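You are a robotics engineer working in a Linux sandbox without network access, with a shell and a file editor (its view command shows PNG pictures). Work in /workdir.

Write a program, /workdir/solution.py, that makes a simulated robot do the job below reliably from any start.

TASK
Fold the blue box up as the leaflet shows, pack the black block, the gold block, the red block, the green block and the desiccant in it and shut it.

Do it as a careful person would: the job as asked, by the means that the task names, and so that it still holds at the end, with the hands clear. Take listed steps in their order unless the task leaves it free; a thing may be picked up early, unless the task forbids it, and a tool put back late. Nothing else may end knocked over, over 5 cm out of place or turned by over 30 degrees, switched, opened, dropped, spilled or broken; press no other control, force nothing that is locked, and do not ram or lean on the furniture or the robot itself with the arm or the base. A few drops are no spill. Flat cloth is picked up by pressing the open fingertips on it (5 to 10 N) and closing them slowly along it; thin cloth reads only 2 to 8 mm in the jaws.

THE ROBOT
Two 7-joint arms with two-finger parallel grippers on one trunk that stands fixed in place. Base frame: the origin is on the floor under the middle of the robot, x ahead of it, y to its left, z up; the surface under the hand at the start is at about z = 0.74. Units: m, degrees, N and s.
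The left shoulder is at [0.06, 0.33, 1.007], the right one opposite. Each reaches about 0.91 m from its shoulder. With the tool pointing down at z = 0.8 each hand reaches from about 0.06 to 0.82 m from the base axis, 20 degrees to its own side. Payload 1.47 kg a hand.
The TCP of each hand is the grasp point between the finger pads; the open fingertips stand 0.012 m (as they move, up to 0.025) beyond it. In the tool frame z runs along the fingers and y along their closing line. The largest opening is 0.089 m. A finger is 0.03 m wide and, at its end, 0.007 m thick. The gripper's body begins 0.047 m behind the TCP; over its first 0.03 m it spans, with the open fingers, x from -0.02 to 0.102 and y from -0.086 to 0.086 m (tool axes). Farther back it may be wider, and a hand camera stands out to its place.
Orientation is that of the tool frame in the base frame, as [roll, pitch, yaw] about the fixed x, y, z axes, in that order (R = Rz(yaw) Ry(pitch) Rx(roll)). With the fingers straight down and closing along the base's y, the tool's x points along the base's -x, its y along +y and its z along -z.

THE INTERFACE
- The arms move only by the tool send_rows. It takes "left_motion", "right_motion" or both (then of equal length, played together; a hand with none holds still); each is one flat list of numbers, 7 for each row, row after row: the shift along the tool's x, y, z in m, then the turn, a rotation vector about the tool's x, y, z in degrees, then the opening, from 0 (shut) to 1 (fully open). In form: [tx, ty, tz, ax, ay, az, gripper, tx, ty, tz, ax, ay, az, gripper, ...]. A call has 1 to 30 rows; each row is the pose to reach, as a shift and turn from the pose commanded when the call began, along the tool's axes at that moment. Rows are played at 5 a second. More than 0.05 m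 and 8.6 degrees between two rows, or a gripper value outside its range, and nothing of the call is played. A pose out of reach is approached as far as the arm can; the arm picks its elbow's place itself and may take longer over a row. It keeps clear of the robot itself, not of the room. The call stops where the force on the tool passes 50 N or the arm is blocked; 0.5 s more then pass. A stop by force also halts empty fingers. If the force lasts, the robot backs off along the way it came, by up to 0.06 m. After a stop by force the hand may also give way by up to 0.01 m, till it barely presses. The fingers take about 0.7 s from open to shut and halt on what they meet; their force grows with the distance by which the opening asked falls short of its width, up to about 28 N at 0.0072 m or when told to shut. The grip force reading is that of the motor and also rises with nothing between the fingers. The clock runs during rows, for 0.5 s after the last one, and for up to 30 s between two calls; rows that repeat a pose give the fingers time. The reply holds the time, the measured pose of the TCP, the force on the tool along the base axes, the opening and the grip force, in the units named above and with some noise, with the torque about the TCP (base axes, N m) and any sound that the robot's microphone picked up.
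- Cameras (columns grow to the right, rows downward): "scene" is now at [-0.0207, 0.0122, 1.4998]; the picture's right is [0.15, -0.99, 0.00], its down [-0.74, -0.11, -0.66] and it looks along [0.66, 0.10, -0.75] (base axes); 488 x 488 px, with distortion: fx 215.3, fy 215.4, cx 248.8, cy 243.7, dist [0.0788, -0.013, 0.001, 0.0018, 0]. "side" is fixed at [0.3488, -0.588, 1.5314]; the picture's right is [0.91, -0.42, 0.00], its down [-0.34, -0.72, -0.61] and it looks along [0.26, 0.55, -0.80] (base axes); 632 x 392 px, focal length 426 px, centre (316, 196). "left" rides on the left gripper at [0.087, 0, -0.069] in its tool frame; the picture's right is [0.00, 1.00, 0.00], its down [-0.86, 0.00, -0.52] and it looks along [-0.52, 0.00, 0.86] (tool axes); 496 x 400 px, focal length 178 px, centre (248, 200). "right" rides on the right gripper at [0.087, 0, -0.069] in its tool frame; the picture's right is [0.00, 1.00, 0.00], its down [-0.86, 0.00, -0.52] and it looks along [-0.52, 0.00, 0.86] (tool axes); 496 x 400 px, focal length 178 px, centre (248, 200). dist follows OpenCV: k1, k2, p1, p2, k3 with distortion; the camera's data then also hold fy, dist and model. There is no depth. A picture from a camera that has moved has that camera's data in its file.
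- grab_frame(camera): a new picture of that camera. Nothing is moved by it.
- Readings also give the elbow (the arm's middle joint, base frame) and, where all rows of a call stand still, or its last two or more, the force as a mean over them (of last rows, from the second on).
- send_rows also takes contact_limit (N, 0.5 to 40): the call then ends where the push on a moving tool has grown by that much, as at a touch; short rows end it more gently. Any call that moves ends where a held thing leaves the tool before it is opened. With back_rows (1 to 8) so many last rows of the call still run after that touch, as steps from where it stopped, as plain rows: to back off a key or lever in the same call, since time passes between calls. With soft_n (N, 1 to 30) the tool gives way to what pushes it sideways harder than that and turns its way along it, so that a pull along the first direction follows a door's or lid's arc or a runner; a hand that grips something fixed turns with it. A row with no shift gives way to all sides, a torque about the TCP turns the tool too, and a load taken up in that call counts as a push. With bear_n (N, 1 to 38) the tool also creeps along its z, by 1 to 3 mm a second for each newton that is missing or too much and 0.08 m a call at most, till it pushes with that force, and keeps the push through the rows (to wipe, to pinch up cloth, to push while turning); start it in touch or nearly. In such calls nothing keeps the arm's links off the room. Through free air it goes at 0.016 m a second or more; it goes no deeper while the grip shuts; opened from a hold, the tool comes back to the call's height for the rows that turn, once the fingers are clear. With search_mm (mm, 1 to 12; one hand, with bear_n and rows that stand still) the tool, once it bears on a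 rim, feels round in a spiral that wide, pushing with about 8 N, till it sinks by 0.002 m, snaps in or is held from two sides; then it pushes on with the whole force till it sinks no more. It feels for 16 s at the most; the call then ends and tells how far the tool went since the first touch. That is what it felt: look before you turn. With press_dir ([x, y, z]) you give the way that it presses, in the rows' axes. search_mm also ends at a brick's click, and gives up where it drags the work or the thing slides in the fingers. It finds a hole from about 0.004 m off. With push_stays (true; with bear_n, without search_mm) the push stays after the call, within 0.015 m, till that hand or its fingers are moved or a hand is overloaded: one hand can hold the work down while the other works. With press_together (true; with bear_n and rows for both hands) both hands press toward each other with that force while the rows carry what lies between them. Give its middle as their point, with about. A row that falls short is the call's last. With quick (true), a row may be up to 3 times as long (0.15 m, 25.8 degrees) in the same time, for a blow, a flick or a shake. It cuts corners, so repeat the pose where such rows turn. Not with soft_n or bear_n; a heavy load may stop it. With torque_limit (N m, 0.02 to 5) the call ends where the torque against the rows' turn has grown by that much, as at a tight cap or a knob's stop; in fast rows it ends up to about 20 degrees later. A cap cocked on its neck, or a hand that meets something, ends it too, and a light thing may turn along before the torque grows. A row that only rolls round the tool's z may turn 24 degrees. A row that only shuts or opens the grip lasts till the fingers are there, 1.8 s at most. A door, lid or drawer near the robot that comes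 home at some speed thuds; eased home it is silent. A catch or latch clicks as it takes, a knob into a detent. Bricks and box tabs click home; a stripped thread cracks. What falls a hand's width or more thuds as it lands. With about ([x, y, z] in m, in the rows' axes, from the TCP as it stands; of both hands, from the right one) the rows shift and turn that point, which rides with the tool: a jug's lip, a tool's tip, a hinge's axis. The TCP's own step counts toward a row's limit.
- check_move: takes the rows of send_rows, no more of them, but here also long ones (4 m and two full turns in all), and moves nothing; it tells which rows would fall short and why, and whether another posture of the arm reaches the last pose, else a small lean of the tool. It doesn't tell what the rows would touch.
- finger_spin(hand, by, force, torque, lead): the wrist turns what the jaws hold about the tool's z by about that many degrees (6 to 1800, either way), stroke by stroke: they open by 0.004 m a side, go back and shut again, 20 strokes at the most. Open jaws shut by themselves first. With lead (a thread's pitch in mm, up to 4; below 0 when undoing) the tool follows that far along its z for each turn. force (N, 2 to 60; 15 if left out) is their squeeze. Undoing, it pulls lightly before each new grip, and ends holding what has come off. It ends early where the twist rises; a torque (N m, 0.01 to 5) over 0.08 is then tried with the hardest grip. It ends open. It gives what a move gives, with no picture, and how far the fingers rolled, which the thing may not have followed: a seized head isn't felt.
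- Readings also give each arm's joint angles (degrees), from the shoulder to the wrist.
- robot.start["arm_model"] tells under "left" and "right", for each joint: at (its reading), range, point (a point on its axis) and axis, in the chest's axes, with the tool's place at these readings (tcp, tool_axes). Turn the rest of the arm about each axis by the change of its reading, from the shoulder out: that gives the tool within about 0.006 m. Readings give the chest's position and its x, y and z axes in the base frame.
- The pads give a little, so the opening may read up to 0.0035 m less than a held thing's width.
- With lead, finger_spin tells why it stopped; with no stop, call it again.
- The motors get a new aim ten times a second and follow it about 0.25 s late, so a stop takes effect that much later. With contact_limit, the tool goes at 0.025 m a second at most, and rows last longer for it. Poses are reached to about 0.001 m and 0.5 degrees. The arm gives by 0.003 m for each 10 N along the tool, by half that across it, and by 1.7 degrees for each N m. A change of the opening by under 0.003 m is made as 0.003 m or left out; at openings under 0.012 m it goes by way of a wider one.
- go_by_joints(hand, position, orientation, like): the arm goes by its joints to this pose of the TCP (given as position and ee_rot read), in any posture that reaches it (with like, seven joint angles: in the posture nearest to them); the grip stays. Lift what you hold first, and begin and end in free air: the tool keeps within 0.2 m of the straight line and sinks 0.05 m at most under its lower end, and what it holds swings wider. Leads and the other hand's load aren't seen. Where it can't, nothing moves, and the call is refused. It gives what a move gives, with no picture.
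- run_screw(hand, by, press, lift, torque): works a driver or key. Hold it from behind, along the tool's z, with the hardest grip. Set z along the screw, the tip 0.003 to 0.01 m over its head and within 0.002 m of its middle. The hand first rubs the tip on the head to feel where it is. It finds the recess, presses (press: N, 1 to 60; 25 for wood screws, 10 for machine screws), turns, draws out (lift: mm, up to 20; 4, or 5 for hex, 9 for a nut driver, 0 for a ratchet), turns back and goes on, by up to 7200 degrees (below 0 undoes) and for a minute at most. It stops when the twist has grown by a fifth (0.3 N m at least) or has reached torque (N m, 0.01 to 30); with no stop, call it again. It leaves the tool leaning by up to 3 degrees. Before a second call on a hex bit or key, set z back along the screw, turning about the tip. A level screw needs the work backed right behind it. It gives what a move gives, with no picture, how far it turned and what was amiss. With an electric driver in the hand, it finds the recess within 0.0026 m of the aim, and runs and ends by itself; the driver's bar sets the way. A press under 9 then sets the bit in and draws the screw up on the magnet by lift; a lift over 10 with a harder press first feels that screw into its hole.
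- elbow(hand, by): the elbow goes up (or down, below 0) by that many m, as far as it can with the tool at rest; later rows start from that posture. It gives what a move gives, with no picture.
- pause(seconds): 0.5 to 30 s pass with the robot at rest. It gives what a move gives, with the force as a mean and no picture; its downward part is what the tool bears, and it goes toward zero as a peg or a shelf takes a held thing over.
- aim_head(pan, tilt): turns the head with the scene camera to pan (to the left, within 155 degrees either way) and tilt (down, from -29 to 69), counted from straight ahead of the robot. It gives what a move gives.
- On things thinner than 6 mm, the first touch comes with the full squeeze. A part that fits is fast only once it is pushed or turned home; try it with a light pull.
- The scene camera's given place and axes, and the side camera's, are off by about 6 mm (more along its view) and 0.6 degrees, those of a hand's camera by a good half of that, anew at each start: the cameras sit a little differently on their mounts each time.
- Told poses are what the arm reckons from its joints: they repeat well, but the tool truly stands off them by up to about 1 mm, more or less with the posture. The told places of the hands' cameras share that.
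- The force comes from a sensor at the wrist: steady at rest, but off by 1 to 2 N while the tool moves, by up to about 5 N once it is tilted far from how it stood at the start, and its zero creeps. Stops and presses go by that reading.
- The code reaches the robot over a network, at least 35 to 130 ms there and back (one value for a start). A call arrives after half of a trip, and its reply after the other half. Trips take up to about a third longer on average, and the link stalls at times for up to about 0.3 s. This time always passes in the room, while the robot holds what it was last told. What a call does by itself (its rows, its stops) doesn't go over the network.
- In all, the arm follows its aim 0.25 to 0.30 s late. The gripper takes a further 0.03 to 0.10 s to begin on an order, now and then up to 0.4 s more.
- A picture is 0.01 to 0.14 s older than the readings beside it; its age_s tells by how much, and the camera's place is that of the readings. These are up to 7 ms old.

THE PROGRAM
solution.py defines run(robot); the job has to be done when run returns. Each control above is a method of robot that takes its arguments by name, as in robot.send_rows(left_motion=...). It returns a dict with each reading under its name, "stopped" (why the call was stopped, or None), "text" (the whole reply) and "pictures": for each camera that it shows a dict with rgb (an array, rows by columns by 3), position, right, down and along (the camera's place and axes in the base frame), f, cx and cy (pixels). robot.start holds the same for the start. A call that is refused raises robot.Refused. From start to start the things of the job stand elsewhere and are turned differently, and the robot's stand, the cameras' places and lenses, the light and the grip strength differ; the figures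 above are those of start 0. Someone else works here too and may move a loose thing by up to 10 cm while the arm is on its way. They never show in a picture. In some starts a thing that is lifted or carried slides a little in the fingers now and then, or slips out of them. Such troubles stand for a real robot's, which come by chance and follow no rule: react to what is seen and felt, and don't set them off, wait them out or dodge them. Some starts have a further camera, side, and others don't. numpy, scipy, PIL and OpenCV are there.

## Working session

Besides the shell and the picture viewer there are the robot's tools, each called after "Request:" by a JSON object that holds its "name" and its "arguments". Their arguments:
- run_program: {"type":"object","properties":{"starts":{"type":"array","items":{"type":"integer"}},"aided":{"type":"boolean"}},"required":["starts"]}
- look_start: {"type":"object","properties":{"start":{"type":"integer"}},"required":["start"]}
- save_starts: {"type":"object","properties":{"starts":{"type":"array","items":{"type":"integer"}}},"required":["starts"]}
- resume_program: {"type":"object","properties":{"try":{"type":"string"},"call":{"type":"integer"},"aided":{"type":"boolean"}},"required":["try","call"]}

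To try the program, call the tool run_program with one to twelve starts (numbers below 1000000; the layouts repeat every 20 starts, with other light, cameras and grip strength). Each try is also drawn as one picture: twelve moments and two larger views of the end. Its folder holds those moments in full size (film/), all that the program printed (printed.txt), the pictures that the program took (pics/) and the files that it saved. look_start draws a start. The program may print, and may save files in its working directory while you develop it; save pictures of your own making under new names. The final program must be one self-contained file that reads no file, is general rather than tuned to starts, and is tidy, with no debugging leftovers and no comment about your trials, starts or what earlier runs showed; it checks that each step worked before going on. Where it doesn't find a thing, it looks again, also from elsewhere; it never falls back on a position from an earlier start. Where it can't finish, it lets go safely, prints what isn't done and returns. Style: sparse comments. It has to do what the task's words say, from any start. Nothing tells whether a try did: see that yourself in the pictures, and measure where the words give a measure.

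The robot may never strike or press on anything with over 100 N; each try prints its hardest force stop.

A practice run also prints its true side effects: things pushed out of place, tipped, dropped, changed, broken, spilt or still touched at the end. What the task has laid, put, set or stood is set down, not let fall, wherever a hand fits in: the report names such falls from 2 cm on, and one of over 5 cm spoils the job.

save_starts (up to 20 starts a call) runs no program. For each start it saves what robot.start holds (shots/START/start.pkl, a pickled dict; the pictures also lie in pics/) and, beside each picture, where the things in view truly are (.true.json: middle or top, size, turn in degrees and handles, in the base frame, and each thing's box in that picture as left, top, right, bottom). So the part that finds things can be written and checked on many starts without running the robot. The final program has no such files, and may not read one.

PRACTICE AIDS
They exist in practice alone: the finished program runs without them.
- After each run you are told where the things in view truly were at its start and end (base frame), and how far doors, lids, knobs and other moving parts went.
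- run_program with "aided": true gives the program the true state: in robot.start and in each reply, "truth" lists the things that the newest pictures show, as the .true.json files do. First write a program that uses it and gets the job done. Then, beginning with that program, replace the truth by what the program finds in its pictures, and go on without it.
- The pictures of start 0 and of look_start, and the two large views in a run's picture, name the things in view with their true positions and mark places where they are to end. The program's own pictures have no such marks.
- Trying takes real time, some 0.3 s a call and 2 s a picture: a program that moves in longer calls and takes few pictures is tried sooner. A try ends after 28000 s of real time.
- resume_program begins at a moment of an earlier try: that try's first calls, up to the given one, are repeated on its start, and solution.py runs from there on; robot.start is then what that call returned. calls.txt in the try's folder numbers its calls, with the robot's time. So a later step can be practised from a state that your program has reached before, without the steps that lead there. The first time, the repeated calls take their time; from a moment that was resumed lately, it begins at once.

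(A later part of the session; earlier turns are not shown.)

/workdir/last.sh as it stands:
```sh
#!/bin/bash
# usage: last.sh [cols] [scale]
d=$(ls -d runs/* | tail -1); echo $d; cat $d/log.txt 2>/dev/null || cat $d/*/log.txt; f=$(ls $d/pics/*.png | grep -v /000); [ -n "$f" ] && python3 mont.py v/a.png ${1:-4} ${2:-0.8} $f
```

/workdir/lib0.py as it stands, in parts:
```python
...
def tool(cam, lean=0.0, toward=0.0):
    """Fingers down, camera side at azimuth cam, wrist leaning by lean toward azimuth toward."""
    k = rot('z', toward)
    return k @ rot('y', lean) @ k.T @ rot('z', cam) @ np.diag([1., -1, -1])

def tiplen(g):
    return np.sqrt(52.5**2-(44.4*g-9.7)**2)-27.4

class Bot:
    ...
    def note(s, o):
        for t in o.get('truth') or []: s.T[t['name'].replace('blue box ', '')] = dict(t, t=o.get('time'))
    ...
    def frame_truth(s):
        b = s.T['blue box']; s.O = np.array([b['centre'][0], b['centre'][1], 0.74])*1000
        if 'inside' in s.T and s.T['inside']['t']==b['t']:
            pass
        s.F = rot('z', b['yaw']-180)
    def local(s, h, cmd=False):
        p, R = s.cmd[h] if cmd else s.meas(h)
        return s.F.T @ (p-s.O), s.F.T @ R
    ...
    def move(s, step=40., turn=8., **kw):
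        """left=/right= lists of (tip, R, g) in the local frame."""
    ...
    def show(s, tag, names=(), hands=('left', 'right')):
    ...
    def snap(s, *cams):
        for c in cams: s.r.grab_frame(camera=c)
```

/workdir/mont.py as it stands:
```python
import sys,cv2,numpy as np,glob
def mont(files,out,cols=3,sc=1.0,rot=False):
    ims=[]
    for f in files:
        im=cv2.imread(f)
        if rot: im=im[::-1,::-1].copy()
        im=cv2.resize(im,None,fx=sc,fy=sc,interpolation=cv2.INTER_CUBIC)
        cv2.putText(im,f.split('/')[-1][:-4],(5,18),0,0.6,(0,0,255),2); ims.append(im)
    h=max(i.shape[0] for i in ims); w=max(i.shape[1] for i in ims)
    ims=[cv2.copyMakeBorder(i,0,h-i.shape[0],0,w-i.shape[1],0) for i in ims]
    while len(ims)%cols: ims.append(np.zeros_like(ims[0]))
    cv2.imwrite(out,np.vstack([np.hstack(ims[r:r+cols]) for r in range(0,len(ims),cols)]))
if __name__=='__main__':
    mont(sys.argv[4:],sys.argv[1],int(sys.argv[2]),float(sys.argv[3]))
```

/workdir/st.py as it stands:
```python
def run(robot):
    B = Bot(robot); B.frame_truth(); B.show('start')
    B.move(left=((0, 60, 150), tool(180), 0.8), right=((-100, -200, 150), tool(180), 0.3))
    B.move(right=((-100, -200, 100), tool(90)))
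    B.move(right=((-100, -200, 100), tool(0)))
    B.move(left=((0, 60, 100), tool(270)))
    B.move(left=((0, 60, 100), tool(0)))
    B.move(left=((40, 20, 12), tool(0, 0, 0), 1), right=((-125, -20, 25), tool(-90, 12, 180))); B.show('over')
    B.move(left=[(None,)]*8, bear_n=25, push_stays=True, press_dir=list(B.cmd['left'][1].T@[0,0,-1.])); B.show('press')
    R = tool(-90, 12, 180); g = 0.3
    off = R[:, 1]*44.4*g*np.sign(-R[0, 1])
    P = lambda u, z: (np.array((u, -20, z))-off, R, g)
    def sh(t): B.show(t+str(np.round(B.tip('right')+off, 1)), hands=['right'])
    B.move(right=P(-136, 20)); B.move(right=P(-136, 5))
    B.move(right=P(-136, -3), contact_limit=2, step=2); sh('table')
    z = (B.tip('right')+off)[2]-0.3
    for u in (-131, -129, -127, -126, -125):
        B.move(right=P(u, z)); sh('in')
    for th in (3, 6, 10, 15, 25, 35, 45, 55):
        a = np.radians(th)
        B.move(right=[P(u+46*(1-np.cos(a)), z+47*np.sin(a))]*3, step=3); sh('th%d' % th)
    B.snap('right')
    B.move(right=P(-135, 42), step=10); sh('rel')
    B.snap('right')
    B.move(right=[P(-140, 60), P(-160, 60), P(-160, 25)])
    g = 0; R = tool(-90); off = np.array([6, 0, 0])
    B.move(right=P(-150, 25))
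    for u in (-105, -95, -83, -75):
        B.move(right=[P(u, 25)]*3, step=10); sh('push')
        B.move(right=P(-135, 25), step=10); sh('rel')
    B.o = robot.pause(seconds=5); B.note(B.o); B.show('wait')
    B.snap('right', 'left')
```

```bash
cd /workdir; ./last.sh
```

```text
runs/010_start10
   0.0 start      l[-65.9 157.5 295.2] F[0.0 0.0 0.0] w88.8 r[5.1 -195.9 278.6] F[0.0 0.0 0.0] w88.8  | box [0.0 0.0 1.0] 169.0 0 
  16.7 over       l[39.5 19.9 12.0] F[0.1 0.2 0.4] w87.6 r[-124.5 -20.7 24.8] F[-0.2 -0.1 -0.3] w26.0  | box [0.0 0.0 1.0] 169.0 0 
  18.9 press      l[42.2 18.5 2.3] F[-8.8 2.5 24.3] w89.7 r[-125.5 -20.7 25.5] F[0.2 -0.1 0.2] w26.0  | box [3.1 -0.4 1.0] 169.0 0 
   !! 21.8 ['stopped in row 4 (right hand): the force on the tool changed']
  21.8 table[-136.9  -20.9    1.3] r[-123.9 -20.9 4.1] F[-0.1 -0.1 -0.1] w26.0  | box [3.1 -0.4 1.0] 169.0 0 
  22.6 in[-131.   -20.5    1.1] r[-118.0 -20.5 3.9] F[-0.1 0.6 0.9] w26.5  | box [3.3 -1.4 1.0] 169.0 0 
  23.4 in[-130.   -20.4    1.2] r[-117.0 -20.4 3.9] F[-1.3 -0.1 2.4] w26.5  | box [3.3 -1.4 1.0] 169.0 0 
  24.2 in[-127.4  -20.1    1.2] r[-114.3 -20.1 4.0] F[-1.2 0.6 1.7] w26.5  | box [3.3 -1.4 1.0] 169.0 0 
  25.1 in[-127.3  -20.1    1.2] r[-114.3 -20.1 3.9] F[-1.8 0.0 2.5] w26.5  | box [3.3 -1.4 1.0] 169.0 0 
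  25.9 in[-126.2  -20.7    1.1] r[-113.2 -20.7 3.8] F[-2.0 -0.6 0.4] w26.5  | box [3.3 -1.4 1.0] 169.0 0 
  27.1 th3[-126.1  -20.4    3.1] r[-113.1 -20.4 5.9] F[-1.6 -0.2 -1.0] w26.5 Nside=2 | box [3.3 -1.4 1.0] 169.0 0 
  28.3 th6[-125.2  -20.5    6.1] r[-112.2 -20.5 8.9] F[0.3 -0.0 -0.1] w26.0 Nside=1 | box [3.3 -1.4 1.0] 169.0 0 
  29.7 th10[-124.5  -20.4    8.9] r[-111.5 -20.4 11.7] F[0.3 -0.0 -0.1] w26.0 Nside=1 | box [3.3 -1.4 1.0] 169.0 0 
  31.1 th15[-123.4  -20.5   13. ] r[-110.4 -20.5 15.8] F[-0.1 0.3 -0.2] w26.0 Nside=1 | box [3.3 -1.4 1.0] 169.0 0 
  32.7 th25[-121.1  -20.3   20.5] r[-108.1 -20.3 23.3] F[0.1 0.2 0.0] w26.0 Nside=1 | box [3.3 -1.4 1.0] 169.0 0 
  34.3 th35[-117.   -19.7   28. ] r[-104.0 -19.7 30.8] F[0.3 -0.3 -0.1] w26.0 Nside=1 | box [3.3 -1.4 1.0] 169.0 0 
  35.9 th45[-111.5  -20.2   33.8] r[-98.4 -20.2 36.6] F[-0.2 -0.0 -0.1] w26.0 Nside=1 | box [4.3 -1.2 1.0] 169.0 0 
  37.5 th55[-105.6  -20.3   39.7] r[-92.6 -20.3 42.5] F[-0.2 0.1 -0.4] w26.0 Nside=1 | box [4.3 -1.2 1.0] 169.0 0 
  38.8 rel[-135.1  -20.5   42.4] r[-122.1 -20.5 45.2] F[0.0 0.4 0.3] w26.0 Nside=1 | box [4.3 -1.2 1.0] 169.0 0 
   !! 42.7 ['right hand out of reach, approached as far as the arm can: row 5 (row 5: the arm would meet the other arm; short by 0.004 m and 0.0 degrees)']
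  42.7 push[-109.4  -20.1   24.8] r[-115.4 -20.1 24.8] F[0.2 0.2 -0.1] Nside=1 | box [4.3 -1.2 1.0] 169.0 0 
  43.9 rel[-135.2  -20.8   25.5] r[-141.2 -20.8 25.5] F[0.2 0.2 0.0] Nside=1 | box [4.3 -1.2 1.0] 169.0 0 
   !! 45.1 ['right hand out of reach, approached as far as the arm can: row 3 (row 3: the arm would meet the other arm; short by 0.004 m and 0.0 degrees)']
  45.1 push[-108.7  -20.5   25.4] r[-114.7 -20.5 25.4] F[-0.1 0.2 -0.1] Nside=1 | box [4.3 -1.2 1.0] 169.0 0 
  46.3 rel[-135.4  -19.3   24.3] r[-141.4 -19.3 24.3] F[0.3 0.1 -0.3] Nside=1 | box [4.3 -1.2 1.0] 169.0 0 
   !! 47.7 ['right hand out of reach, approached as far as the arm can: row 4 (row 4: the arm would meet the other arm; short by 0.008 m and 0.0 degrees)']
  47.7 push[-107.8  -20.    24.8] r[-113.8 -20.0 24.8] F[0.0 0.0 -0.3] Nside=1 | box [4.3 -1.2 1.0] 169.0 0 
  48.9 rel[-135.5  -20.4   25.2] r[-141.5 -20.4 25.2] F[0.3 0.1 -0.1] Nside=1 | box [4.3 -1.2 1.0] 169.0 0 
   !! 50.1 ['right hand out of reach, approached as far as the arm can: row 3 (row 3: the arm would meet the other arm; short by 0.004 m and 0.0 degrees)']
  50.1 push[-109.1  -19.8   25.4] r[-115.1 -19.8 25.4] F[0.4 0.3 0.2] Nside=1 | box [4.3 -1.2 1.0] 169.0 0 
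  51.5 rel[-135.4  -20.2   24.6] r[-141.4 -20.2 24.6] F[0.4 0.1 -0.3] Nside=1 | box [4.3 -1.2 1.0] 169.0 0 
  57.0 wait       l[44.1 18.5 2.1] F[-5.4 1.8 23.8] w89.9 r[-141.2 -20.4 24.5] F[0.6 0.1 -0.2] Nside=1 | box [4.3 -1.2 1.0] 169.0 0 
```

```bash
cd /workdir; python3 - <<'EOF'
s=open('st.py').read()
s=s.replace("left=((40, 20, 12), tool(0, 0, 0), 1)","left=((50, 30, 12), tool(0, 20, 0), 1)")
s=s.replace("(-131, -129, -127, -126, -125)","(-127, -123, -120)")
s=s.replace("(3, 6, 10, 15, 25, 35, 45, 55)","(3, 6, 10, 15, 20, 25, 35, 45)")
s=s.replace("P(u+46*(1-np.cos(a)), z+47*np.sin(a))","P(-81.5+3-(-78.5-u)*np.cos(a), z+47*np.sin(a))")
open('st.py','w').write(s)
EOF
cat lib0.py st.py > solution.py
```

```text
(no output)
```

Request:
{"name": "run_program", "arguments": {"starts": [10], "aided": true}}

```text
start 10: the program ran to its end; ended at 60 s after 37 calls; force stops 0; side effects: sb box is still touched; picture: runs/011_start10/film.png
truly, at the start (base frame, m): blue box middle [0.46, 0.015, 0.741], turned 169.0 degrees; black block middle [0.695, 0.24, 0.758], turned -84.0 degrees; blue box inside top [0.46, 0.013, 0.743], turned 169.0 degrees; gold block middle [0.617, 0.202, 0.758], turned 144.0 degrees; red block middle [0.639, -0.275, 0.758], turned 136.0 degrees; green block middle [0.642, -0.09, 0.758], turned -64.0 degrees; desiccant middle [0.627, 0.078, 0.754], turned 75.0 degrees; blue box lid middle [0.419, -0.199, 0.741], turned to 0.0 degrees (shut 90.0, open 0.0); blue box back wall middle [0.439, -0.094, 0.741], turned to -0.0 degrees (shut 90.0, open 0.0); blue box left lid wing middle [0.513, -0.22, 0.741], turned to 0.0 degrees (shut 90.0, open 0.0); blue box right lid wing middle [0.324, -0.184, 0.741],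 turned to 0.0 degrees (shut 90.0, open 0.0); blue box right front ear middle [0.377, 0.145, 0.741], turned to -0.0 degrees (shut 90.0, open 0.0); blue box inner wall middle [0.492, 0.178, 0.741], turned to 0.0 degrees (shut 90.0, open 0.0); blue box wall top middle [0.487, 0.151, 0.741], turned to -0.0 degrees (shut 90.0, open 0.0); blue box lid flap middle [0.4, -0.298, 0.741], turned to 0.0 degrees (shut 90.0, open 0.0); blue box front wall middle [0.481, 0.124, 0.741], turned to -0.0 degrees (shut 90.0, open 0.0)
truly, at the end (base frame, m): blue box middle [0.467, 0.013, 0.741], turned 169.0 degrees; black block middle [0.695, 0.24, 0.758], turned -84.0 degrees; blue box inside top [0.466, 0.011, 0.743], turned 169.0 degrees; gold block middle [0.617, 0.202, 0.758], turned 144.0 degrees; red block middle [0.639, -0.275, 0.758], turned 136.0 degrees; green block middle [0.642, -0.09, 0.758], turned -64.0 degrees; desiccant middle [0.627, 0.078, 0.754], turned 75.0 degrees; blue box left side middle [0.571, -0.007, 0.742], turned to 0.1 degrees (shut 90.0, open 0.0); blue box right side middle [0.362, 0.032, 0.742], turned to 0.0 degrees (shut 90.0, open 0.0); blue box front wall middle [0.487, 0.122, 0.742], turned to 0.0 degrees (shut 90.0, open 0.0); blue box left front ear middle [0.592, 0.103, 0.742], turned to 0.0 degrees (shut 90.0, open 0.0); blue box right back ear middle [0.342, -0.076, 0.742], turned to 0.0 degrees (shut 90.0, open 0.0); blue box wall top middle [0.493, 0.149, 0.742], turned to -0.0 degrees (shut 90.0, open 0.0); blue box right front ear middle [0.384, 0.143, 0.742], turned to 0.0 degrees (shut 90.0, open 0.0); blue box inner wall middle [0.498, 0.176, 0.742], turned to -0.0 degrees (shut 90.0, open 0.0); blue box left back ear middle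 [0.55, -0.116, 0.742], turned to 0.0 degrees (shut 90.0, open 0.0)
truly, parts that move: blue box lid turns from 90 (shut) to 0 (open) degrees: 0 at the start, 0 to 0 on the way, 0 at the end; blue box back wall turns from 90 (shut) to 0 (open) degrees: -0 at the start, -0 to -0 on the way, 0 at the end; blue box left lid wing turns from 90 (shut) to 0 (open) degrees: 0 at the start, 0 to 0 on the way, 0 at the end; blue box right lid wing turns from 90 (shut) to 0 (open) degrees: 0 at the start, 0 to 0 on the way, 0 at the end; blue box right front ear turns from 90 (shut) to 0 (open) degrees: -0 at the start, -0 to -0 on the way, 0 at the end; blue box inner wall turns from 90 (shut) to 0 (open) degrees: 0 at the start, 0 to 0 on the way, -0 at the end; blue box wall top turns from 90 (shut) to 0 (open) degrees: -0 at the start, -0 to -0 on the way, -0 at the end; blue box lid flap turns from 90 (shut) to 0 (open) degrees: 0 at the start, 0 to 0 on the way, 0 at the end
```

```bash
cd /workdir; ./last.sh
```

```text
runs/011_start10
   0.0 start      l[-65.9 157.5 295.2] F[0.0 0.0 0.0] w88.8 r[5.1 -195.9 278.6] F[0.0 0.0 0.0] w88.8  | box [0.0 0.0 1.0] 169.0 0 
  16.9 over       l[49.4 29.8 11.7] F[-0.0 0.1 -0.1] w87.6 r[-125.3 -20.2 25.0] F[-0.0 0.1 0.2] w26.0  | box [0.0 0.0 1.0] 169.0 0 
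  19.1 press      l[52.2 28.4 7.3] F[-10.0 2.3 25.1] w89.7 r[-125.6 -20.3 25.3] F[-0.0 0.2 0.3] w26.0  | box [3.1 -0.4 1.0] 169.0 0 
   !! 22.0 ['stopped in row 4 (right hand): the force on the tool changed']
  22.0 table[-136.   -20.7    1.2] r[-123.0 -20.7 4.0] F[0.1 0.1 -0.1] w26.0  | box [3.1 -0.4 1.0] 169.0 0 
  22.8 in[-127.3  -19.9    1.3] r[-114.3 -19.9 4.1] F[-0.8 -0.7 1.8] w26.5  | box [3.1 -0.4 1.0] 169.0 0 
  23.6 in[-125.4  -20.4    1.2] r[-112.4 -20.4 3.9] F[-3.5 -0.5 2.4] w26.9  | box [4.3 -1.2 1.0] 169.0 0 
  24.4 in[-123.6  -20.4    1.3] r[-110.6 -20.4 4.0] F[-7.0 -1.4 3.4] w27.1  | box [5.3 -1.0 1.0] 169.0 0 
  25.6 th3[-122.8  -20.6    2.3] r[-109.8 -20.6 5.1] F[-4.6 -0.8 -0.3] w26.9 Nside=1 | box [6.3 -0.8 1.0] 169.0 0 
  26.8 th6[-122.8  -20.7    4.2] r[-109.7 -20.7 7.0] F[-3.9 -0.5 -0.9] w26.9 Nside=4 | box [6.3 -0.8 1.0] 169.0 0 
  28.2 th10[-122.1  -21.     7.1] r[-109.1 -21.0 9.9] F[-3.6 -0.2 -1.9] w26.9 Nside=7 | box [6.3 -0.8 2.0] 169.0 0 
  29.6 th15[-119.   -19.9   13.2] r[-106.0 -19.9 16.0] F[-0.2 -0.2 -0.1] w26.0  | box [6.3 -0.8 1.0] 169.0 0 
  31.2 th20[-117.7  -20.    16.9] r[-104.7 -20.0 19.7] F[0.2 0.4 0.0] w26.0  | box [6.3 -0.8 1.0] 169.0 0 
  32.6 th25[-116.2  -20.2   20.8] r[-103.2 -20.2 23.6] F[-0.2 0.2 -0.2] w26.0  | box [6.3 -0.8 1.0] 169.0 0 
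  34.2 th35[-112.9  -20.2   27.9] r[-99.9 -20.2 30.7] F[-0.0 0.2 -0.3] w26.0  | box [6.3 -0.8 1.0] 169.0 0 
  36.0 th45[-108.1  -20.5   34.3] r[-95.1 -20.5 37.1] F[-0.3 0.3 -0.1] w26.0  | box [6.3 -0.8 1.0] 169.0 0 
  37.3 rel[-135.2  -20.7   41.5] r[-122.2 -20.7 44.3] F[0.1 0.2 -0.3] w26.0  | box [6.3 -0.8 1.0] 169.0 0 
  41.7 push[-105.   -20.2   24.6] r[-111.0 -20.2 24.6] F[-0.0 0.1 0.1]  | box [6.3 -0.8 1.0] 169.0 0 
  42.9 rel[-135.6  -20.5   25.5] r[-141.6 -20.5 25.5] F[0.3 -0.0 -0.2]  | box [6.3 -0.8 1.0] 169.0 0 
  44.7 push[-94.9 -20.6  25.3] r[-100.9 -20.6 25.3] F[0.0 0.0 -0.2]  | box [6.3 -0.8 1.0] 169.0 0 
  46.1 rel[-135.5  -20.6   24.9] r[-141.5 -20.6 24.9] F[0.5 0.2 0.0]  | box [6.3 -0.8 1.0] 169.0 0 
  48.3 push[-82.9 -20.5  24.9] r[-88.9 -20.5 24.9] F[-0.1 0.1 -0.3]  | box [6.3 -0.8 1.0] 169.0 0 
  50.1 rel[-135.1  -20.3   24.5] r[-141.1 -20.3 24.5] F[0.4 0.2 0.0]  | box [6.3 -0.8 1.0] 169.0 0 
  52.3 push[-75.1 -20.2  25.1] r[-81.1 -20.2 25.1] F[0.1 0.2 0.0]  | box [7.3 -0.6 1.0] 169.0 0 
  54.1 rel[-134.9  -20.5   24.7] r[-140.9 -20.5 24.7] F[0.6 0.1 0.1]  | box [7.3 -0.6 1.0] 169.0 0 
  59.7 wait       l[55.7 28.8 6.8] F[-3.6 1.2 23.5] w89.7 r[-141.4 -20.5 24.7] F[0.3 0.2 -0.1]  | box [7.3 -0.6 1.0] 169.0 0 
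```

```bash
cd /workdir; python3 - <<'EOF'
s=open('st.py').read()
s=s.replace("(-127, -123, -120)","(-123, -116, -110)").replace("bear_n=25","bear_n=30")
s=s.replace("P(-81.5+3-(-78.5-u)*np.cos(a), z+47*np.sin(a))","P(-72-48*np.cos(a)+(u+120)*(np.cos(a)-max(0,th-20)/60), z+48*np.sin(a)-(u+120)*np.sin(a)*0.2)")
s=s.replace("(3, 6, 10, 15, 20, 25, 35, 45)","(5, 10, 15, 20, 25, 30, 37, 45, 55)")
s=s.replace("(-105, -95, -83, -75)","(-90, -80, -70, -60)")
open('st.py','w').write(s)
EOF
cat lib0.py st.py > solution.py
```

```text
(no output)
```

Request:
{"name": "run_program", "arguments": {"starts": [10], "aided": true}}

```text
start 10: the program ran to its end; ended at 65 s after 38 calls; force stops 0; side effects: sb box is still touched; picture: runs/012_start10/film.png
truly, at the start (base frame, m): blue box middle [0.46, 0.015, 0.741], turned 169.0 degrees; black block middle [0.695, 0.24, 0.758], turned -84.0 degrees; blue box inside top [0.46, 0.013, 0.743], turned 169.0 degrees; gold block middle [0.617, 0.202, 0.758], turned 144.0 degrees; red block middle [0.639, -0.275, 0.758], turned 136.0 degrees; green block middle [0.642, -0.09, 0.758], turned -64.0 degrees; desiccant middle [0.627, 0.078, 0.754], turned 75.0 degrees; blue box lid middle [0.419, -0.199, 0.741], turned to 0.0 degrees (shut 90.0, open 0.0); blue box back wall middle [0.439, -0.094, 0.741], turned to -0.0 degrees (shut 90.0, open 0.0); blue box left lid wing middle [0.513, -0.22, 0.741], turned to 0.0 degrees (shut 90.0, open 0.0); blue box right lid wing middle [0.324, -0.184, 0.741], turned to 0.0 degrees (shut 90.0, open 0.0); blue box right front ear middle [0.377, 0.145, 0.741], turned to -0.0 degrees (shut 90.0, open 0.0); blue box inner wall middle [0.492, 0.178, 0.741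], turned to 0.0 degrees (shut 90.0, open 0.0); blue box wall top middle [0.487, 0.151, 0.741], turned to -0.0 degrees (shut 90.0, open 0.0); blue box lid flap middle [0.4, -0.298, 0.741], turned to 0.0 degrees (shut 90.0, open 0.0); blue box front wall middle [0.481, 0.124, 0.741], turned to -0.0 degrees (shut 90.0, open 0.0)
truly, at the end (base frame, m): blue box middle [0.466, 0.012, 0.741], turned 169.0 degrees; black block middle [0.695, 0.24, 0.758], turned -84.0 degrees; blue box inside top [0.466, 0.01, 0.743], turned 169.0 degrees; gold block middle [0.617, 0.202, 0.758], turned 144.0 degrees; red block middle [0.639, -0.275, 0.758], turned 136.0 degrees; green block middle [0.642, -0.09, 0.758], turned -64.0 degrees; desiccant middle [0.627, 0.078, 0.754], turned 75.0 degrees; blue box left side middle [0.57, -0.008, 0.741], turned to 0.1 degrees (shut 90.0, open 0.0); blue box right side middle [0.362, 0.032, 0.742], turned to -0.0 degrees (shut 90.0, open 0.0); blue box front wall middle [0.487, 0.121, 0.742], turned to 0.1 degrees (shut 90.0, open 0.0); blue box left front ear middle [0.592, 0.102, 0.742], turned to 0.0 degrees (shut 90.0, open 0.0); blue box right back ear middle [0.341, -0.077, 0.742], turned to 0.1 degrees (shut 90.0, open 0.0); blue box wall top middle [0.492, 0.149, 0.742], turned to -0.0 degrees (shut 90.0, open 0.0); blue box right front ear middle [0.383, 0.142, 0.742], turned to 0.1 degrees (shut 90.0, open 0.0); blue box inner wall middle [0.498, 0.176, 0.742], turned to -0.0 degrees (shut 90.0, open 0.0); blue box left back ear middle [0.549, -0.117, 0.742], turned to 0.1 degrees (shut 90.0, open 0.0)
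truly, parts that move: blue box lid turns from 90 (shut) to 0 (open) degrees: 0 at the start, 0 to 0 on the way, 0 at the end; blue box back wall turns from 90 (shut) to 0 (open) degrees: -0 at the start, -0 to 0.1 on the way, 0.1 at the end; blue box left lid wing turns from 90 (shut) to 0 (open) degrees: 0 at the start, 0 to 0 on the way, 0 at the end; blue box right lid wing turns from 90 (shut) to 0 (open) degrees: 0 at the start, 0 to 0 on the way, 0 at the end; blue box right front ear turns from 90 (shut) to 0 (open) degrees: -0 at the start, -0 to 0.1 on the way, 0.1 at the end; blue box inner wall turns from 90 (shut) to 0 (open) degrees: 0 at the start, 0 to 0 on the way, -0 at the end; blue box wall top turns from 90 (shut) to 0 (open) degrees: -0 at the start, -0 to -0 on the way, -0 at the end; blue box lid flap turns from 90 (shut) to 0 (open) degrees: 0 at the start, 0 to 0 on the way, 0 at the end
```

```bash
cd /workdir; ./last.sh
```

```text
runs/012_start10
   0.0 start      l[-65.9 157.5 295.2] F[0.0 0.0 0.0] w88.8 r[5.1 -195.9 278.6] F[0.0 0.0 0.0] w88.8  | box [0.0 0.0 1.0] 169.0 0 
  16.7 over       l[50.1 30.0 12.2] F[-0.2 -0.0 0.2] w87.6 r[-124.9 -19.8 24.5] F[-0.2 -0.0 -0.3] w26.0  | box [0.0 0.0 1.0] 169.0 0 
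  18.9 press      l[52.4 28.2 6.9] F[-11.3 2.7 29.3] w89.7 r[-125.6 -20.2 25.2] F[0.1 0.3 0.0] w26.0  | box [3.3 -1.4 1.0] 169.0 0 
   !! 21.9 ['stopped in row 4 (right hand): the force on the tool changed']
  21.9 table[-136.3  -20.     1.4] r[-123.3 -20.0 4.2] F[-0.0 0.2 -0.4] w26.0  | box [4.3 -1.2 1.0] 169.0 0 
  22.7 in[-124.6  -19.5    2.5] r[-111.5 -19.5 5.2] F[-2.6 -1.1 5.2] w26.5  | box [4.3 -1.2 1.0] 169.0 0 
  23.5 in[-117.6  -18.8    3.6] r[-104.5 -18.8 6.3] F[-3.7 -0.3 5.9] w26.9  | box [4.3 -1.2 1.0] 169.0 0 
  24.3 in[-111.8  -18.3    3.6] r[-98.7 -18.3 6.3] F[-3.5 -0.2 5.6] w26.5  | box [4.3 -1.2 1.0] 169.0 0 
  25.7 th5[-110.1  -20.3    4.4] r[-97.0 -20.3 7.2] F[-0.2 0.4 -0.3] w26.0  | box [4.3 -1.2 1.0] 169.0 0 
  27.1 th10[-109.8  -20.2    8.8] r[-96.8 -20.2 11.6] F[0.3 -0.0 -0.1] w26.0  | box [4.3 -1.2 1.0] 169.0 0 
  28.5 th15[-109.   -20.2   12.3] r[-95.9 -20.2 15.1] F[0.1 0.1 0.0] w26.0  | box [4.3 -1.2 1.0] 169.0 0 
  29.9 th20[-107.8  -20.2   16.5] r[-94.7 -20.2 19.3] F[-0.2 -0.2 -0.2] w26.0  | box [5.3 -1.0 1.0] 169.0 0 
  31.3 th25[-107.9  -20.1   20.6] r[-94.8 -20.1 23.4] F[-0.2 -0.0 -0.4] w26.0  | box [5.3 -1.0 1.0] 169.0 0 
  32.7 th30[-106.8  -19.9   23.4] r[-93.8 -19.9 26.2] F[-0.4 0.2 -0.1] w26.0  | box [5.3 -1.0 1.0] 169.0 0 
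  34.1 th37[-105.7  -19.9   28.9] r[-92.6 -19.9 31.7] F[0.1 0.2 -0.3] w26.0  | box [5.3 -1.0 1.0] 169.0 0 
  35.5 th45[-103.7  -20.2   33.5] r[-90.6 -20.2 36.3] F[-0.4 0.2 -0.5] w26.0  | box [5.3 -1.0 1.0] 169.0 0 
  37.2 th55[-100.   -20.5   38. ] r[-87.0 -20.5 40.8] F[0.2 -0.4 -0.1] w26.0  | box [5.5 -2.0 1.0] 169.0 0 
  38.6 rel[-135.4  -20.3   42. ] r[-122.4 -20.3 44.8] F[0.0 -0.2 0.0] w26.0  | box [5.5 -2.0 1.0] 169.0 0 
  43.3 push[-90.1 -20.4  24.7] r[-96.1 -20.4 24.7] F[0.1 0.3 -0.1]  | box [5.5 -2.0 1.0] 169.0 0 
  44.9 rel[-135.4  -20.3   24.3] r[-141.4 -20.3 24.3] F[0.1 0.0 -0.4]  | box [5.5 -2.0 1.0] 169.0 0 
  47.2 push[-80.9 -20.5  24.5] r[-86.9 -20.5 24.5] F[-0.0 0.1 -0.1]  | box [6.5 -1.8 1.0] 169.0 0 
  49.0 rel[-135.5  -20.7   24.2] r[-141.5 -20.7 24.2] F[0.7 0.2 0.2]  | box [6.5 -1.8 1.0] 169.0 0 
  51.4 push[-70.2 -20.8  24.6] r[-76.2 -20.8 24.6] F[-0.2 -0.1 0.1]  | box [6.5 -1.8 1.0] 169.0 0 
  53.4 rel[-135.1  -20.4   24.4] r[-141.1 -20.4 24.4] F[0.3 -0.0 -0.3]  | box [6.5 -1.8 1.0] 169.0 0 
  56.0 push[-60.  -21.   24.8] r[-66.0 -21.0 24.8] F[0.3 0.1 -0.2]  | box [6.5 -1.8 1.0] 169.0 0 
  59.0 rel[-134.2  -20.2   24.8] r[-140.2 -20.2 24.8] F[0.4 0.1 -0.1]  | box [6.5 -1.8 1.0] 169.0 0 
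  64.6 wait       l[55.5 28.0 6.6] F[-6.9 2.3 30.1] w89.7 r[-140.8 -20.2 24.1] F[0.2 0.1 -0.2]  | box [6.5 -1.8 1.0] 169.0 0 
```

```bash
cd /workdir; cat > st.py <<'EOF'

def span(po, pi, cam):
    po, pi = np.array(po, float), np.array(pi, float)
    d = pi-po; w = np.linalg.norm(d); x = np.array([np.cos(np.radians(cam)), np.sin(np.radians(cam)), 0])
    z = np.cross(x, d/w); z *= -np.sign(z[2])
    return (po+pi)/2, np.column_stack([x, np.cross(z, x), z]), min(w/88.8, 1)

def pads(B, h):
    p, R = B.local(h); w = B.o[h+'_width']*1000; c = p+R[:, 2]*tiplen(min(1, w/88.8))
    return c-R[:, 1]*w/2, c+R[:, 1]*w/2

def run(robot):
    B = Bot(robot); B.frame_truth(); B.show('start')
    B.move(left=((0, 200, 150), tool(180), 0), right=((-100, -100, 150), tool(180), 1))
    B.move(right=((-100, -100, 100), tool(90)))
    B.move(right=((-100, -100, 100), tool(0)))
    def P(uo, zo, ui, zi, sq=0, d=7):
        p, R, g = span((uo, 0, zo), (ui, 0, zi), -90)
        g2 = g-sq/88.8
        return p+(-0.3*d, 0, -d)+R[:, 2]*(tiplen(g2)-tiplen(g)), R, g2
    def sh(t): B.show(t+' M%s %s %.0f' % (np.round(B.F.T@B.o['right_moment'], 2), np.round(np.array(pads(B, 'right'))[:, [0, 2]].ravel(), 1), B.o['right_gripper_force']), hands=['right'])
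    B.move(right=P(-135, 20, -46.3, 23, 0, 0)); B.move(right=P(-135, 4, -46.3, 7, 0, 0)); sh('over')
    B.move(right=P(-135, 0, -46.3, 3, 0, 3), step=3); sh('press')
    B.move(right=P(-129.5, 0, -51, 3, 0, 3), step=3); sh('close')
    B.move(right=P(-129.5, 0, -51, 3, 0, 7), step=3); sh('press')
    B.move(right=P(-129.5, 0, -51, 3, 7, 7), step=3); sh('squeeze')
    for th in (4, 8, 12, 16, 20, 25, 30, 35, 45, 55):
        a = np.radians(th); uo, zo = -81.5-48*np.cos(a), 48*np.sin(a); ui = -53
        ph = np.arctan2(zo-3, ui-uo)
        B.move(right=P(uo, zo, ui, 3+5*max(0, np.sin(ph)), 7, 7), step=3); sh('th%d' % th)
    B.snap('right')
    B.move(right=P(uo-15, zo+8, ui, 5, 0, 4), step=5); sh('rel')
    B.o = robot.pause(seconds=3); B.note(B.o); sh('wait')
    B.snap('right')
EOF
cat lib0.py st.py > solution.py
```

```text
(no output)
```

Request:
{"name": "run_program", "arguments": {"starts": [10], "aided": true}}

```text
start 10: the program ran to its end; ended at 33 s after 23 calls; force stops 0; side effects: sb box is still touched; picture: runs/013_start10/film.png
truly, at the start (base frame, m): blue box middle [0.46, 0.015, 0.741], turned 169.0 degrees; black block middle [0.695, 0.24, 0.758], turned -84.0 degrees; blue box inside top [0.46, 0.013, 0.743], turned 169.0 degrees; gold block middle [0.617, 0.202, 0.758], turned 144.0 degrees; red block middle [0.639, -0.275, 0.758], turned 136.0 degrees; green block middle [0.642, -0.09, 0.758], turned -64.0 degrees; desiccant middle [0.627, 0.078, 0.754], turned 75.0 degrees; blue box lid middle [0.419, -0.199, 0.741], turned to 0.0 degrees (shut 90.0, open 0.0); blue box back wall middle [0.439, -0.094, 0.741], turned to -0.0 degrees (shut 90.0, open 0.0); blue box left lid wing middle [0.513,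 -0.22, 0.741], turned to 0.0 degrees (shut 90.0, open 0.0); blue box right lid wing middle [0.324, -0.184, 0.741], turned to 0.0 degrees (shut 90.0, open 0.0); blue box right front ear middle [0.377, 0.145, 0.741], turned to -0.0 degrees (shut 90.0, open 0.0); blue box inner wall middle [0.492, 0.178, 0.741], turned to 0.0 degrees (shut 90.0, open 0.0); blue box wall top middle [0.487, 0.151, 0.741], turned to -0.0 degrees (shut 90.0, open 0.0); blue box lid flap middle [0.4, -0.298, 0.741], turned to 0.0 degrees (shut 90.0, open 0.0); blue box front wall middle [0.481, 0.124, 0.741], turned to -0.0 degrees (shut 90.0, open 0.0)
truly, at the end (base frame, m): blue box middle [0.462, 0.014, 0.741], turned 169.0 degrees; black block middle [0.695, 0.24, 0.758], turned -84.0 degrees; blue box inside top [0.461, 0.013, 0.743], turned 169.0 degrees; gold block middle [0.617, 0.202, 0.758], turned 144.0 degrees; red block middle [0.639, -0.275, 0.758], turned 136.0 degrees; green block middle [0.642, -0.09, 0.758], turned -64.0 degrees; desiccant middle [0.627, 0.078, 0.754], turned 75.0 degrees; blue box right side middle [0.358, 0.035, 0.744], turned to 6.6 degrees (shut 90.0, open 0.0); blue box right back ear middle [0.336, -0.073, 0.744], turned to 0.1 degrees (shut 90.0, open 0.0); blue box right front ear middle [0.38, 0.145, 0.744], turned to 0.0 degrees (shut 90.0, open 0.0); blue box back wall middle [0.44, -0.095, 0.741], turned to 0.0 degrees (shut 90.0, open 0.0); blue box front wall middle [0.484, 0.123, 0.742], turned to 0.2 degrees (shut 90.0, open 0.0); blue box wall top middle [0.489, 0.151, 0.742], turned to -0.0 degrees (shut 90.0, open 0.0); blue box inner wall middle [0.495, 0.178, 0.742], turned to -0.0 degrees (shut 90.0, open 0.0); blue box left side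 middle [0.566, -0.007, 0.742], turned to 0.0 degrees (shut 90.0, open 0.0); blue box left front ear middle [0.588, 0.104, 0.742], turned to 0.0 degrees (shut 90.0, open 0.0)
truly, parts that move: blue box lid turns from 90 (shut) to 0 (open) degrees: 0 at the start, 0 to 0 on the way, 0 at the end; blue box back wall turns from 90 (shut) to 0 (open) degrees: -0 at the start, -0 to 0.1 on the way, 0 at the end; blue box left lid wing turns from 90 (shut) to 0 (open) degrees: 0 at the start, 0 to 0 on the way, 0 at the end; blue box right lid wing turns from 90 (shut) to 0 (open) degrees: 0 at the start, 0 to 0 on the way, 0 at the end; blue box right front ear turns from 90 (shut) to 0 (open) degrees: -0 at the start, -0 to -0 on the way, 0 at the end; blue box inner wall turns from 90 (shut) to 0 (open) degrees: 0 at the start, 0 to 0 on the way, -0 at the end; blue box wall top turns from 90 (shut) to 0 (open) degrees: -0 at the start, -0 to -0 on the way, -0 at the end; blue box lid flap turns from 90 (shut) to 0 (open) degrees: 0 at the start, 0 to 0 on the way, 0 at the end
```

```bash
cd /workdir; ./last.sh
```

```text
runs/013_start10
   0.0 start      l[-65.9 157.5 295.2] F[0.0 0.0 0.0] w88.8 r[5.1 -195.9 278.6] F[0.0 0.0 0.0] w88.8  | box [0.0 0.0 1.0] 169.0 0 
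  12.8 over M[0.06 0.03 0.01] [ -46.1    6.7 -134.8    4.1] 0 r[-90.5 -0.2 5.4] F[0.2 -0.4 0.0] w88.8  | box [0.0 0.0 1.0] 169.0 0 
  14.1 press M[-0.1   0.11  0.04] [ -46.     3.  -135.1    0.2] 0 r[-90.6 -0.1 1.6] F[-0.2 -3.4 8.9] w89.2  | box [0.0 0.0 1.0] 169.0 0 
  15.4 close M[0.04 0.06 0.07] [ -51.     3.2 -129.8    0.5] 3 r[-90.4 1.1 1.7] F[-0.6 -1.0 6.7] w78.9  | box [-0.2 1.0 1.0] 169.0 0 
  16.4 press M[-0.01  0.11  0.12] [ -50.5    3.  -130.9    0.2] 6 r[-90.7 0.8 0.9] F[-0.7 -4.4 14.2] w80.5  | box [-0.2 1.0 1.0] 169.0 0 
  17.4 squeeze M[-0.1   0.18  0.05] [ -54.7    3.1 -129.     0.4] 13 r[-91.8 1.6 0.9] F[-3.5 -4.7 18.9] w74.3  | box [1.0 0.2 1.0] 169.0 0 
  18.2 th4 M[-0.15 -0.55 -0.01] [ -55.5    2.8 -128.6    1.6] 15 r[-92.0 1.8 1.1] F[-1.6 -3.8 15.0] w73.1 Nside=2 | box [0.8 1.2 1.0] 169.0 0 
  19.0 th8 M[-0.15 -0.58 -0.02] [ -55.7    2.9 -128.6    4.7] 15 r[-92.2 1.9 2.8] F[-2.0 -3.3 14.0] w72.9 Nside=5 | box [0.8 1.2 1.0] 169.0 0 
  19.8 th12 M[-0.19 -0.66 -0.04] [ -55.9    2.9 -128.3    7.6] 13 r[-92.2 2.1 4.2] F[-4.5 -3.8 15.1] w72.5 Nside=9 | box [0.8 1.2 1.0] 169.0 0 
  20.6 th16 M[-0.12 -0.63 -0.02] [ -56.6    3.3 -127.5   11. ] 13 r[-92.1 2.4 6.3] F[-3.1 -3.0 12.8] w71.3 Nside=13 | box [0.8 1.2 1.0] 169.0 0 
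  21.4 th20 M[ 0.01 -0.61 -0.08] [ -56.8    3.1 -126.5   13.3] 12 r[-91.8 2.8 7.5] F[-4.3 -3.4 12.8] w70.4 Nside=16 | box [0.8 1.2 1.0] 169.0 0 
  22.8 th25 M[-0.01 -0.56 -0.04] [ -57.4    3.2 -125.3   16.9] 11 r[-91.5 2.8 9.4] F[-4.4 -2.1 12.5] w69.2 Nside=20 | box [1.8 1.4 1.0] 169.0 0 
  24.1 th30 M[ 0.01 -0.45 -0.09] [ -57.4    3.3 -123.4   20.3] 11 r[-90.6 3.0 11.2] F[-4.2 -2.0 13.2] w68.1 Nside=24 | box [1.8 1.4 1.0] 169.0 0 
   !! 25.6 ['stopped in row 1 (right hand): the held thing left the tool; the commanded pose is now the measured one']
  25.6 th35 M[-0.03  0.    0.01] [ -56.7    0.6 -118.4   20.7] 0 r[-87.6 1.5 10.6] F[-0.3 -0.2 1.6] w64.9 Nside=6 | box [1.0 0.2 1.0] 169.0 0 
  26.9 th45 M[-0.01 -0.03 -0.02] [ -57.7   -0.5 -114.3   25.6] 0 r[-86.1 0.6 12.5] F[1.5 -0.6 2.9] w62.3 Nside=6 | box [0.0 0.0 1.0] 169.0 0 
  27.9 th55 M[-0.01  0.02  0.01] [ -58.5   -0.6 -109.1   29.9] 0 r[-83.9 0.2 14.5] F[0.2 0.4 2.2] w59.1 Nside=6 | box [0.0 0.0 1.0] 169.0 0 
  29.0 rel M[-0.03 -0.06 -0.01] [ -52.7    1.4 -124.4   44.3] 0 r[-88.7 -0.2 22.6] F[1.4 -0.1 2.3] w83.5 Nside=6 | box [2.2 -0.6 1.0] 169.0 0 
  32.6 wait M[-0.01 -0.1  -0.03] [ -53.     1.4 -124.7   44.3] 1 r[-89.0 -0.0 22.6] F[1.4 -0.4 2.7] w83.5 Nside=7 | box [2.2 -0.6 1.0] 169.0 0 
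```

```bash
cd /workdir; python3 - <<'EOF'
s=open('st.py').read()
s=s[:s.index("    for th in (4, 8")]
s+='''    def lift(ths, dz=0, ui=-53):
        for th in ths:
            a = np.radians(th); uo, zo = -81.5-48*np.cos(a), 48*np.sin(a)-dz*np.cos(a)
            ph = np.arctan2(zo-3, ui-uo)
            B.move(right=P(uo, zo, ui, 3+5*max(0, np.sin(ph)), 9, 7), step=3); sh('th%d' % th)
    lift((12, 27))
    B.move(right=P(-135, 10, -48, 3.5, 0, 5), step=5); sh('rel')
    B.move(right=P(-135, 0, -48, 3, 0, 5), step=5); sh('down')
    B.move(right=P(-129.5, 0, -51, 3, 7, 7), step=3); sh('squeeze')
    lift((15, 30, 40, 50, 60, 70), 4)
    B.snap('right')
    B.move(right=P(-135, 25, -53, 5, 0, 3), step=5); sh('rel')
    B.o = robot.pause(seconds=3); B.note(B.o); sh('wait')
    B.snap('right')
    B.move(right=P(-135, 50, -53, 50, 0, 0), step=10)
    def G(th, r, g, d=0):
        a = np.radians(th)
        return (-81.5-r*np.cos(a), 0, 1.5+r*np.sin(a)-d), tool(-90, 90-th, 180), g
    for to in (90, 90, 110, 120, 130):
        B.frame_truth(); th = B.T['right side']['now']
        B.move(right=[G(th, 60, 0.4), G(th, 25, 0.4)]); B.move(right=G(th, 25, 0, 0)); sh('grip')
        B.move(right=[G(t, 25, 0, 2) for t in np.linspace(th, to, 10)]); B.o = robot.pause(seconds=1); B.note(B.o); sh('at%d' % to)
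        B.move(right=[G(t, 25, 0, 2) for t in np.linspace(to, to-15, 3)]); B.o = robot.pause(seconds=1); B.note(B.o); sh('at%d' % (to-15))
        B.move(right=G(to-15, 25, 0.6, 0)); B.move(right=G(to-15, 60, 0.6, 0)); sh('rel')
        B.o = robot.pause(seconds=10); B.note(B.o); sh('wait')
    B.snap('right', 'scene')
'''
open('st.py','w').write(s)
EOF
cat lib0.py st.py > solution.py
```

```text
(no output)
```

Request:
{"name": "run_program", "arguments": {"starts": [10], "aided": true}}

```text
start 10: the program crashed; ended at 41 s after 29 calls; force stops 0; side effects: none; picture: runs/014_start10/film.png
truly, at the start (base frame, m): blue box middle [0.46, 0.015, 0.741], turned 169.0 degrees; black block middle [0.695, 0.24, 0.758], turned -84.0 degrees; blue box inside top [0.46, 0.013, 0.743], turned 169.0 degrees; gold block middle [0.617, 0.202, 0.758], turned 144.0 degrees; red block middle [0.639, -0.275, 0.758], turned 136.0 degrees; green block middle [0.642, -0.09, 0.758], turned -64.0 degrees; desiccant middle [0.627, 0.078, 0.754], turned 75.0 degrees; blue box lid middle [0.419, -0.199, 0.741], turned to 0.0 degrees (shut 90.0, open 0.0); blue box back wall middle [0.439, -0.094, 0.741], turned to -0.0 degrees (shut 90.0, open 0.0); blue box left lid wing middle [0.513, -0.22, 0.741], turned to 0.0 degrees (shut 90.0, open 0.0); blue box right lid wing middle [0.324, -0.184, 0.741], turned to 0.0 degrees (shut 90.0, open 0.0); blue box right front ear middle [0.377, 0.145, 0.741], turned to -0.0 degrees (shut 90.0, open 0.0); blue box inner wall middle [0.492, 0.178, 0.741], turned to 0.0 degrees (shut 90.0, open 0.0); blue box wall top middle [0.487, 0.151, 0.741], turned to -0.0 degrees (shut 90.0, open 0.0); blue box lid flap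 middle [0.4, -0.298, 0.741], turned to 0.0 degrees (shut 90.0, open 0.0); blue box front wall middle [0.481, 0.124, 0.741], turned to -0.0 degrees (shut 90.0, open 0.0)
truly, at the end (base frame, m): blue box middle [0.476, 0.012, 0.741], turned 168.0 degrees; black block middle [0.695, 0.24, 0.758], turned -84.0 degrees; blue box inside top [0.476, 0.01, 0.743], turned 168.0 degrees; gold block middle [0.617, 0.202, 0.758], turned 144.0 degrees; red block middle [0.639, -0.275, 0.758], turned 136.0 degrees; green block middle [0.642, -0.09, 0.758], turned -64.0 degrees; desiccant middle [0.638, 0.076, 0.754], turned 74.0 degrees; blue box right side middle [0.372, 0.033, 0.747], turned to 11.8 degrees (shut 90.0, open 0.0); blue box right back ear middle [0.351, -0.076, 0.747], turned to 0.1 degrees (shut 90.0, open 0.0); blue box right front ear middle [0.395, 0.143, 0.747], turned to 0.2 degrees (shut 90.0, open 0.0); blue box inner wall middle [0.509, 0.175, 0.742], turned to -0.0 degrees (shut 90.0, open 0.0); blue box wall top middle [0.504, 0.148, 0.742], turned to -0.0 degrees (shut 90.0, open 0.0); blue box back wall middle [0.454, -0.097, 0.741], turned to 0.0 degrees (shut 90.0, open 0.0); blue box front wall middle [0.498, 0.121, 0.742], turned to 0.1 degrees (shut 90.0, open 0.0); blue box right lid wing middle [0.338, -0.185, 0.742], turned to 0.0 degrees (shut 90.0, open 0.0); blue box left front ear middle [0.602, 0.101, 0.742], turned to 0.0 degrees (shut 90.0, open 0.0)
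truly, parts that move: blue box lid turns from 90 (shut) to 0 (open) degrees: 0 at the start, 0 to 0 on the way, 0 at the end; blue box back wall turns from 90 (shut) to 0 (open) degrees: -0 at the start, -0 to 0.1 on the way, 0 at the end; blue box left lid wing turns from 90 (shut) to 0 (open) degrees: 0 at the start, 0 to 0 on the way, 0 at the end; blue box right lid wing turns from 90 (shut) to 0 (open) degrees: 0 at the start, 0 to 0 on the way, 0 at the end; blue box right front ear turns from 90 (shut) to 0 (open) degrees: -0 at the start, -0 to 0.2 on the way, 0.2 at the end; blue box inner wall turns from 90 (shut) to 0 (open) degrees: 0 at the start, 0 to 0 on the way, -0 at the end; blue box wall top turns from 90 (shut) to 0 (open) degrees: -0 at the start, -0 to -0 on the way, -0 at the end; blue box lid flap turns from 90 (shut) to 0 (open) degrees: 0 at the start, 0 to 0 on the way, 0 at the end
Traceback (most recent call last):
  File "solution.py", line 146, in run
    B.move(right=[G(t, 25, 0, 2) for t in np.linspace(th, to, 10)]); B.o = robot.pause(seconds=1); B.note(B.o); sh('at%d' % to)
    ~~~~~~^^^^^^^^^^^^^^^^^^^^^^^^^^^^^^^^^^^^^^^^^^^^^^^^^^^^^^^^^
  File "solution.py", line 75, in move
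    s.o = s.r.send_rows(**args, **kw); s.note(s.o)
          ~~~~~~~~~~~~~^^^^^^^^^^^^^^
Refused: row 1 steps farther than a row can; nothing moved
```

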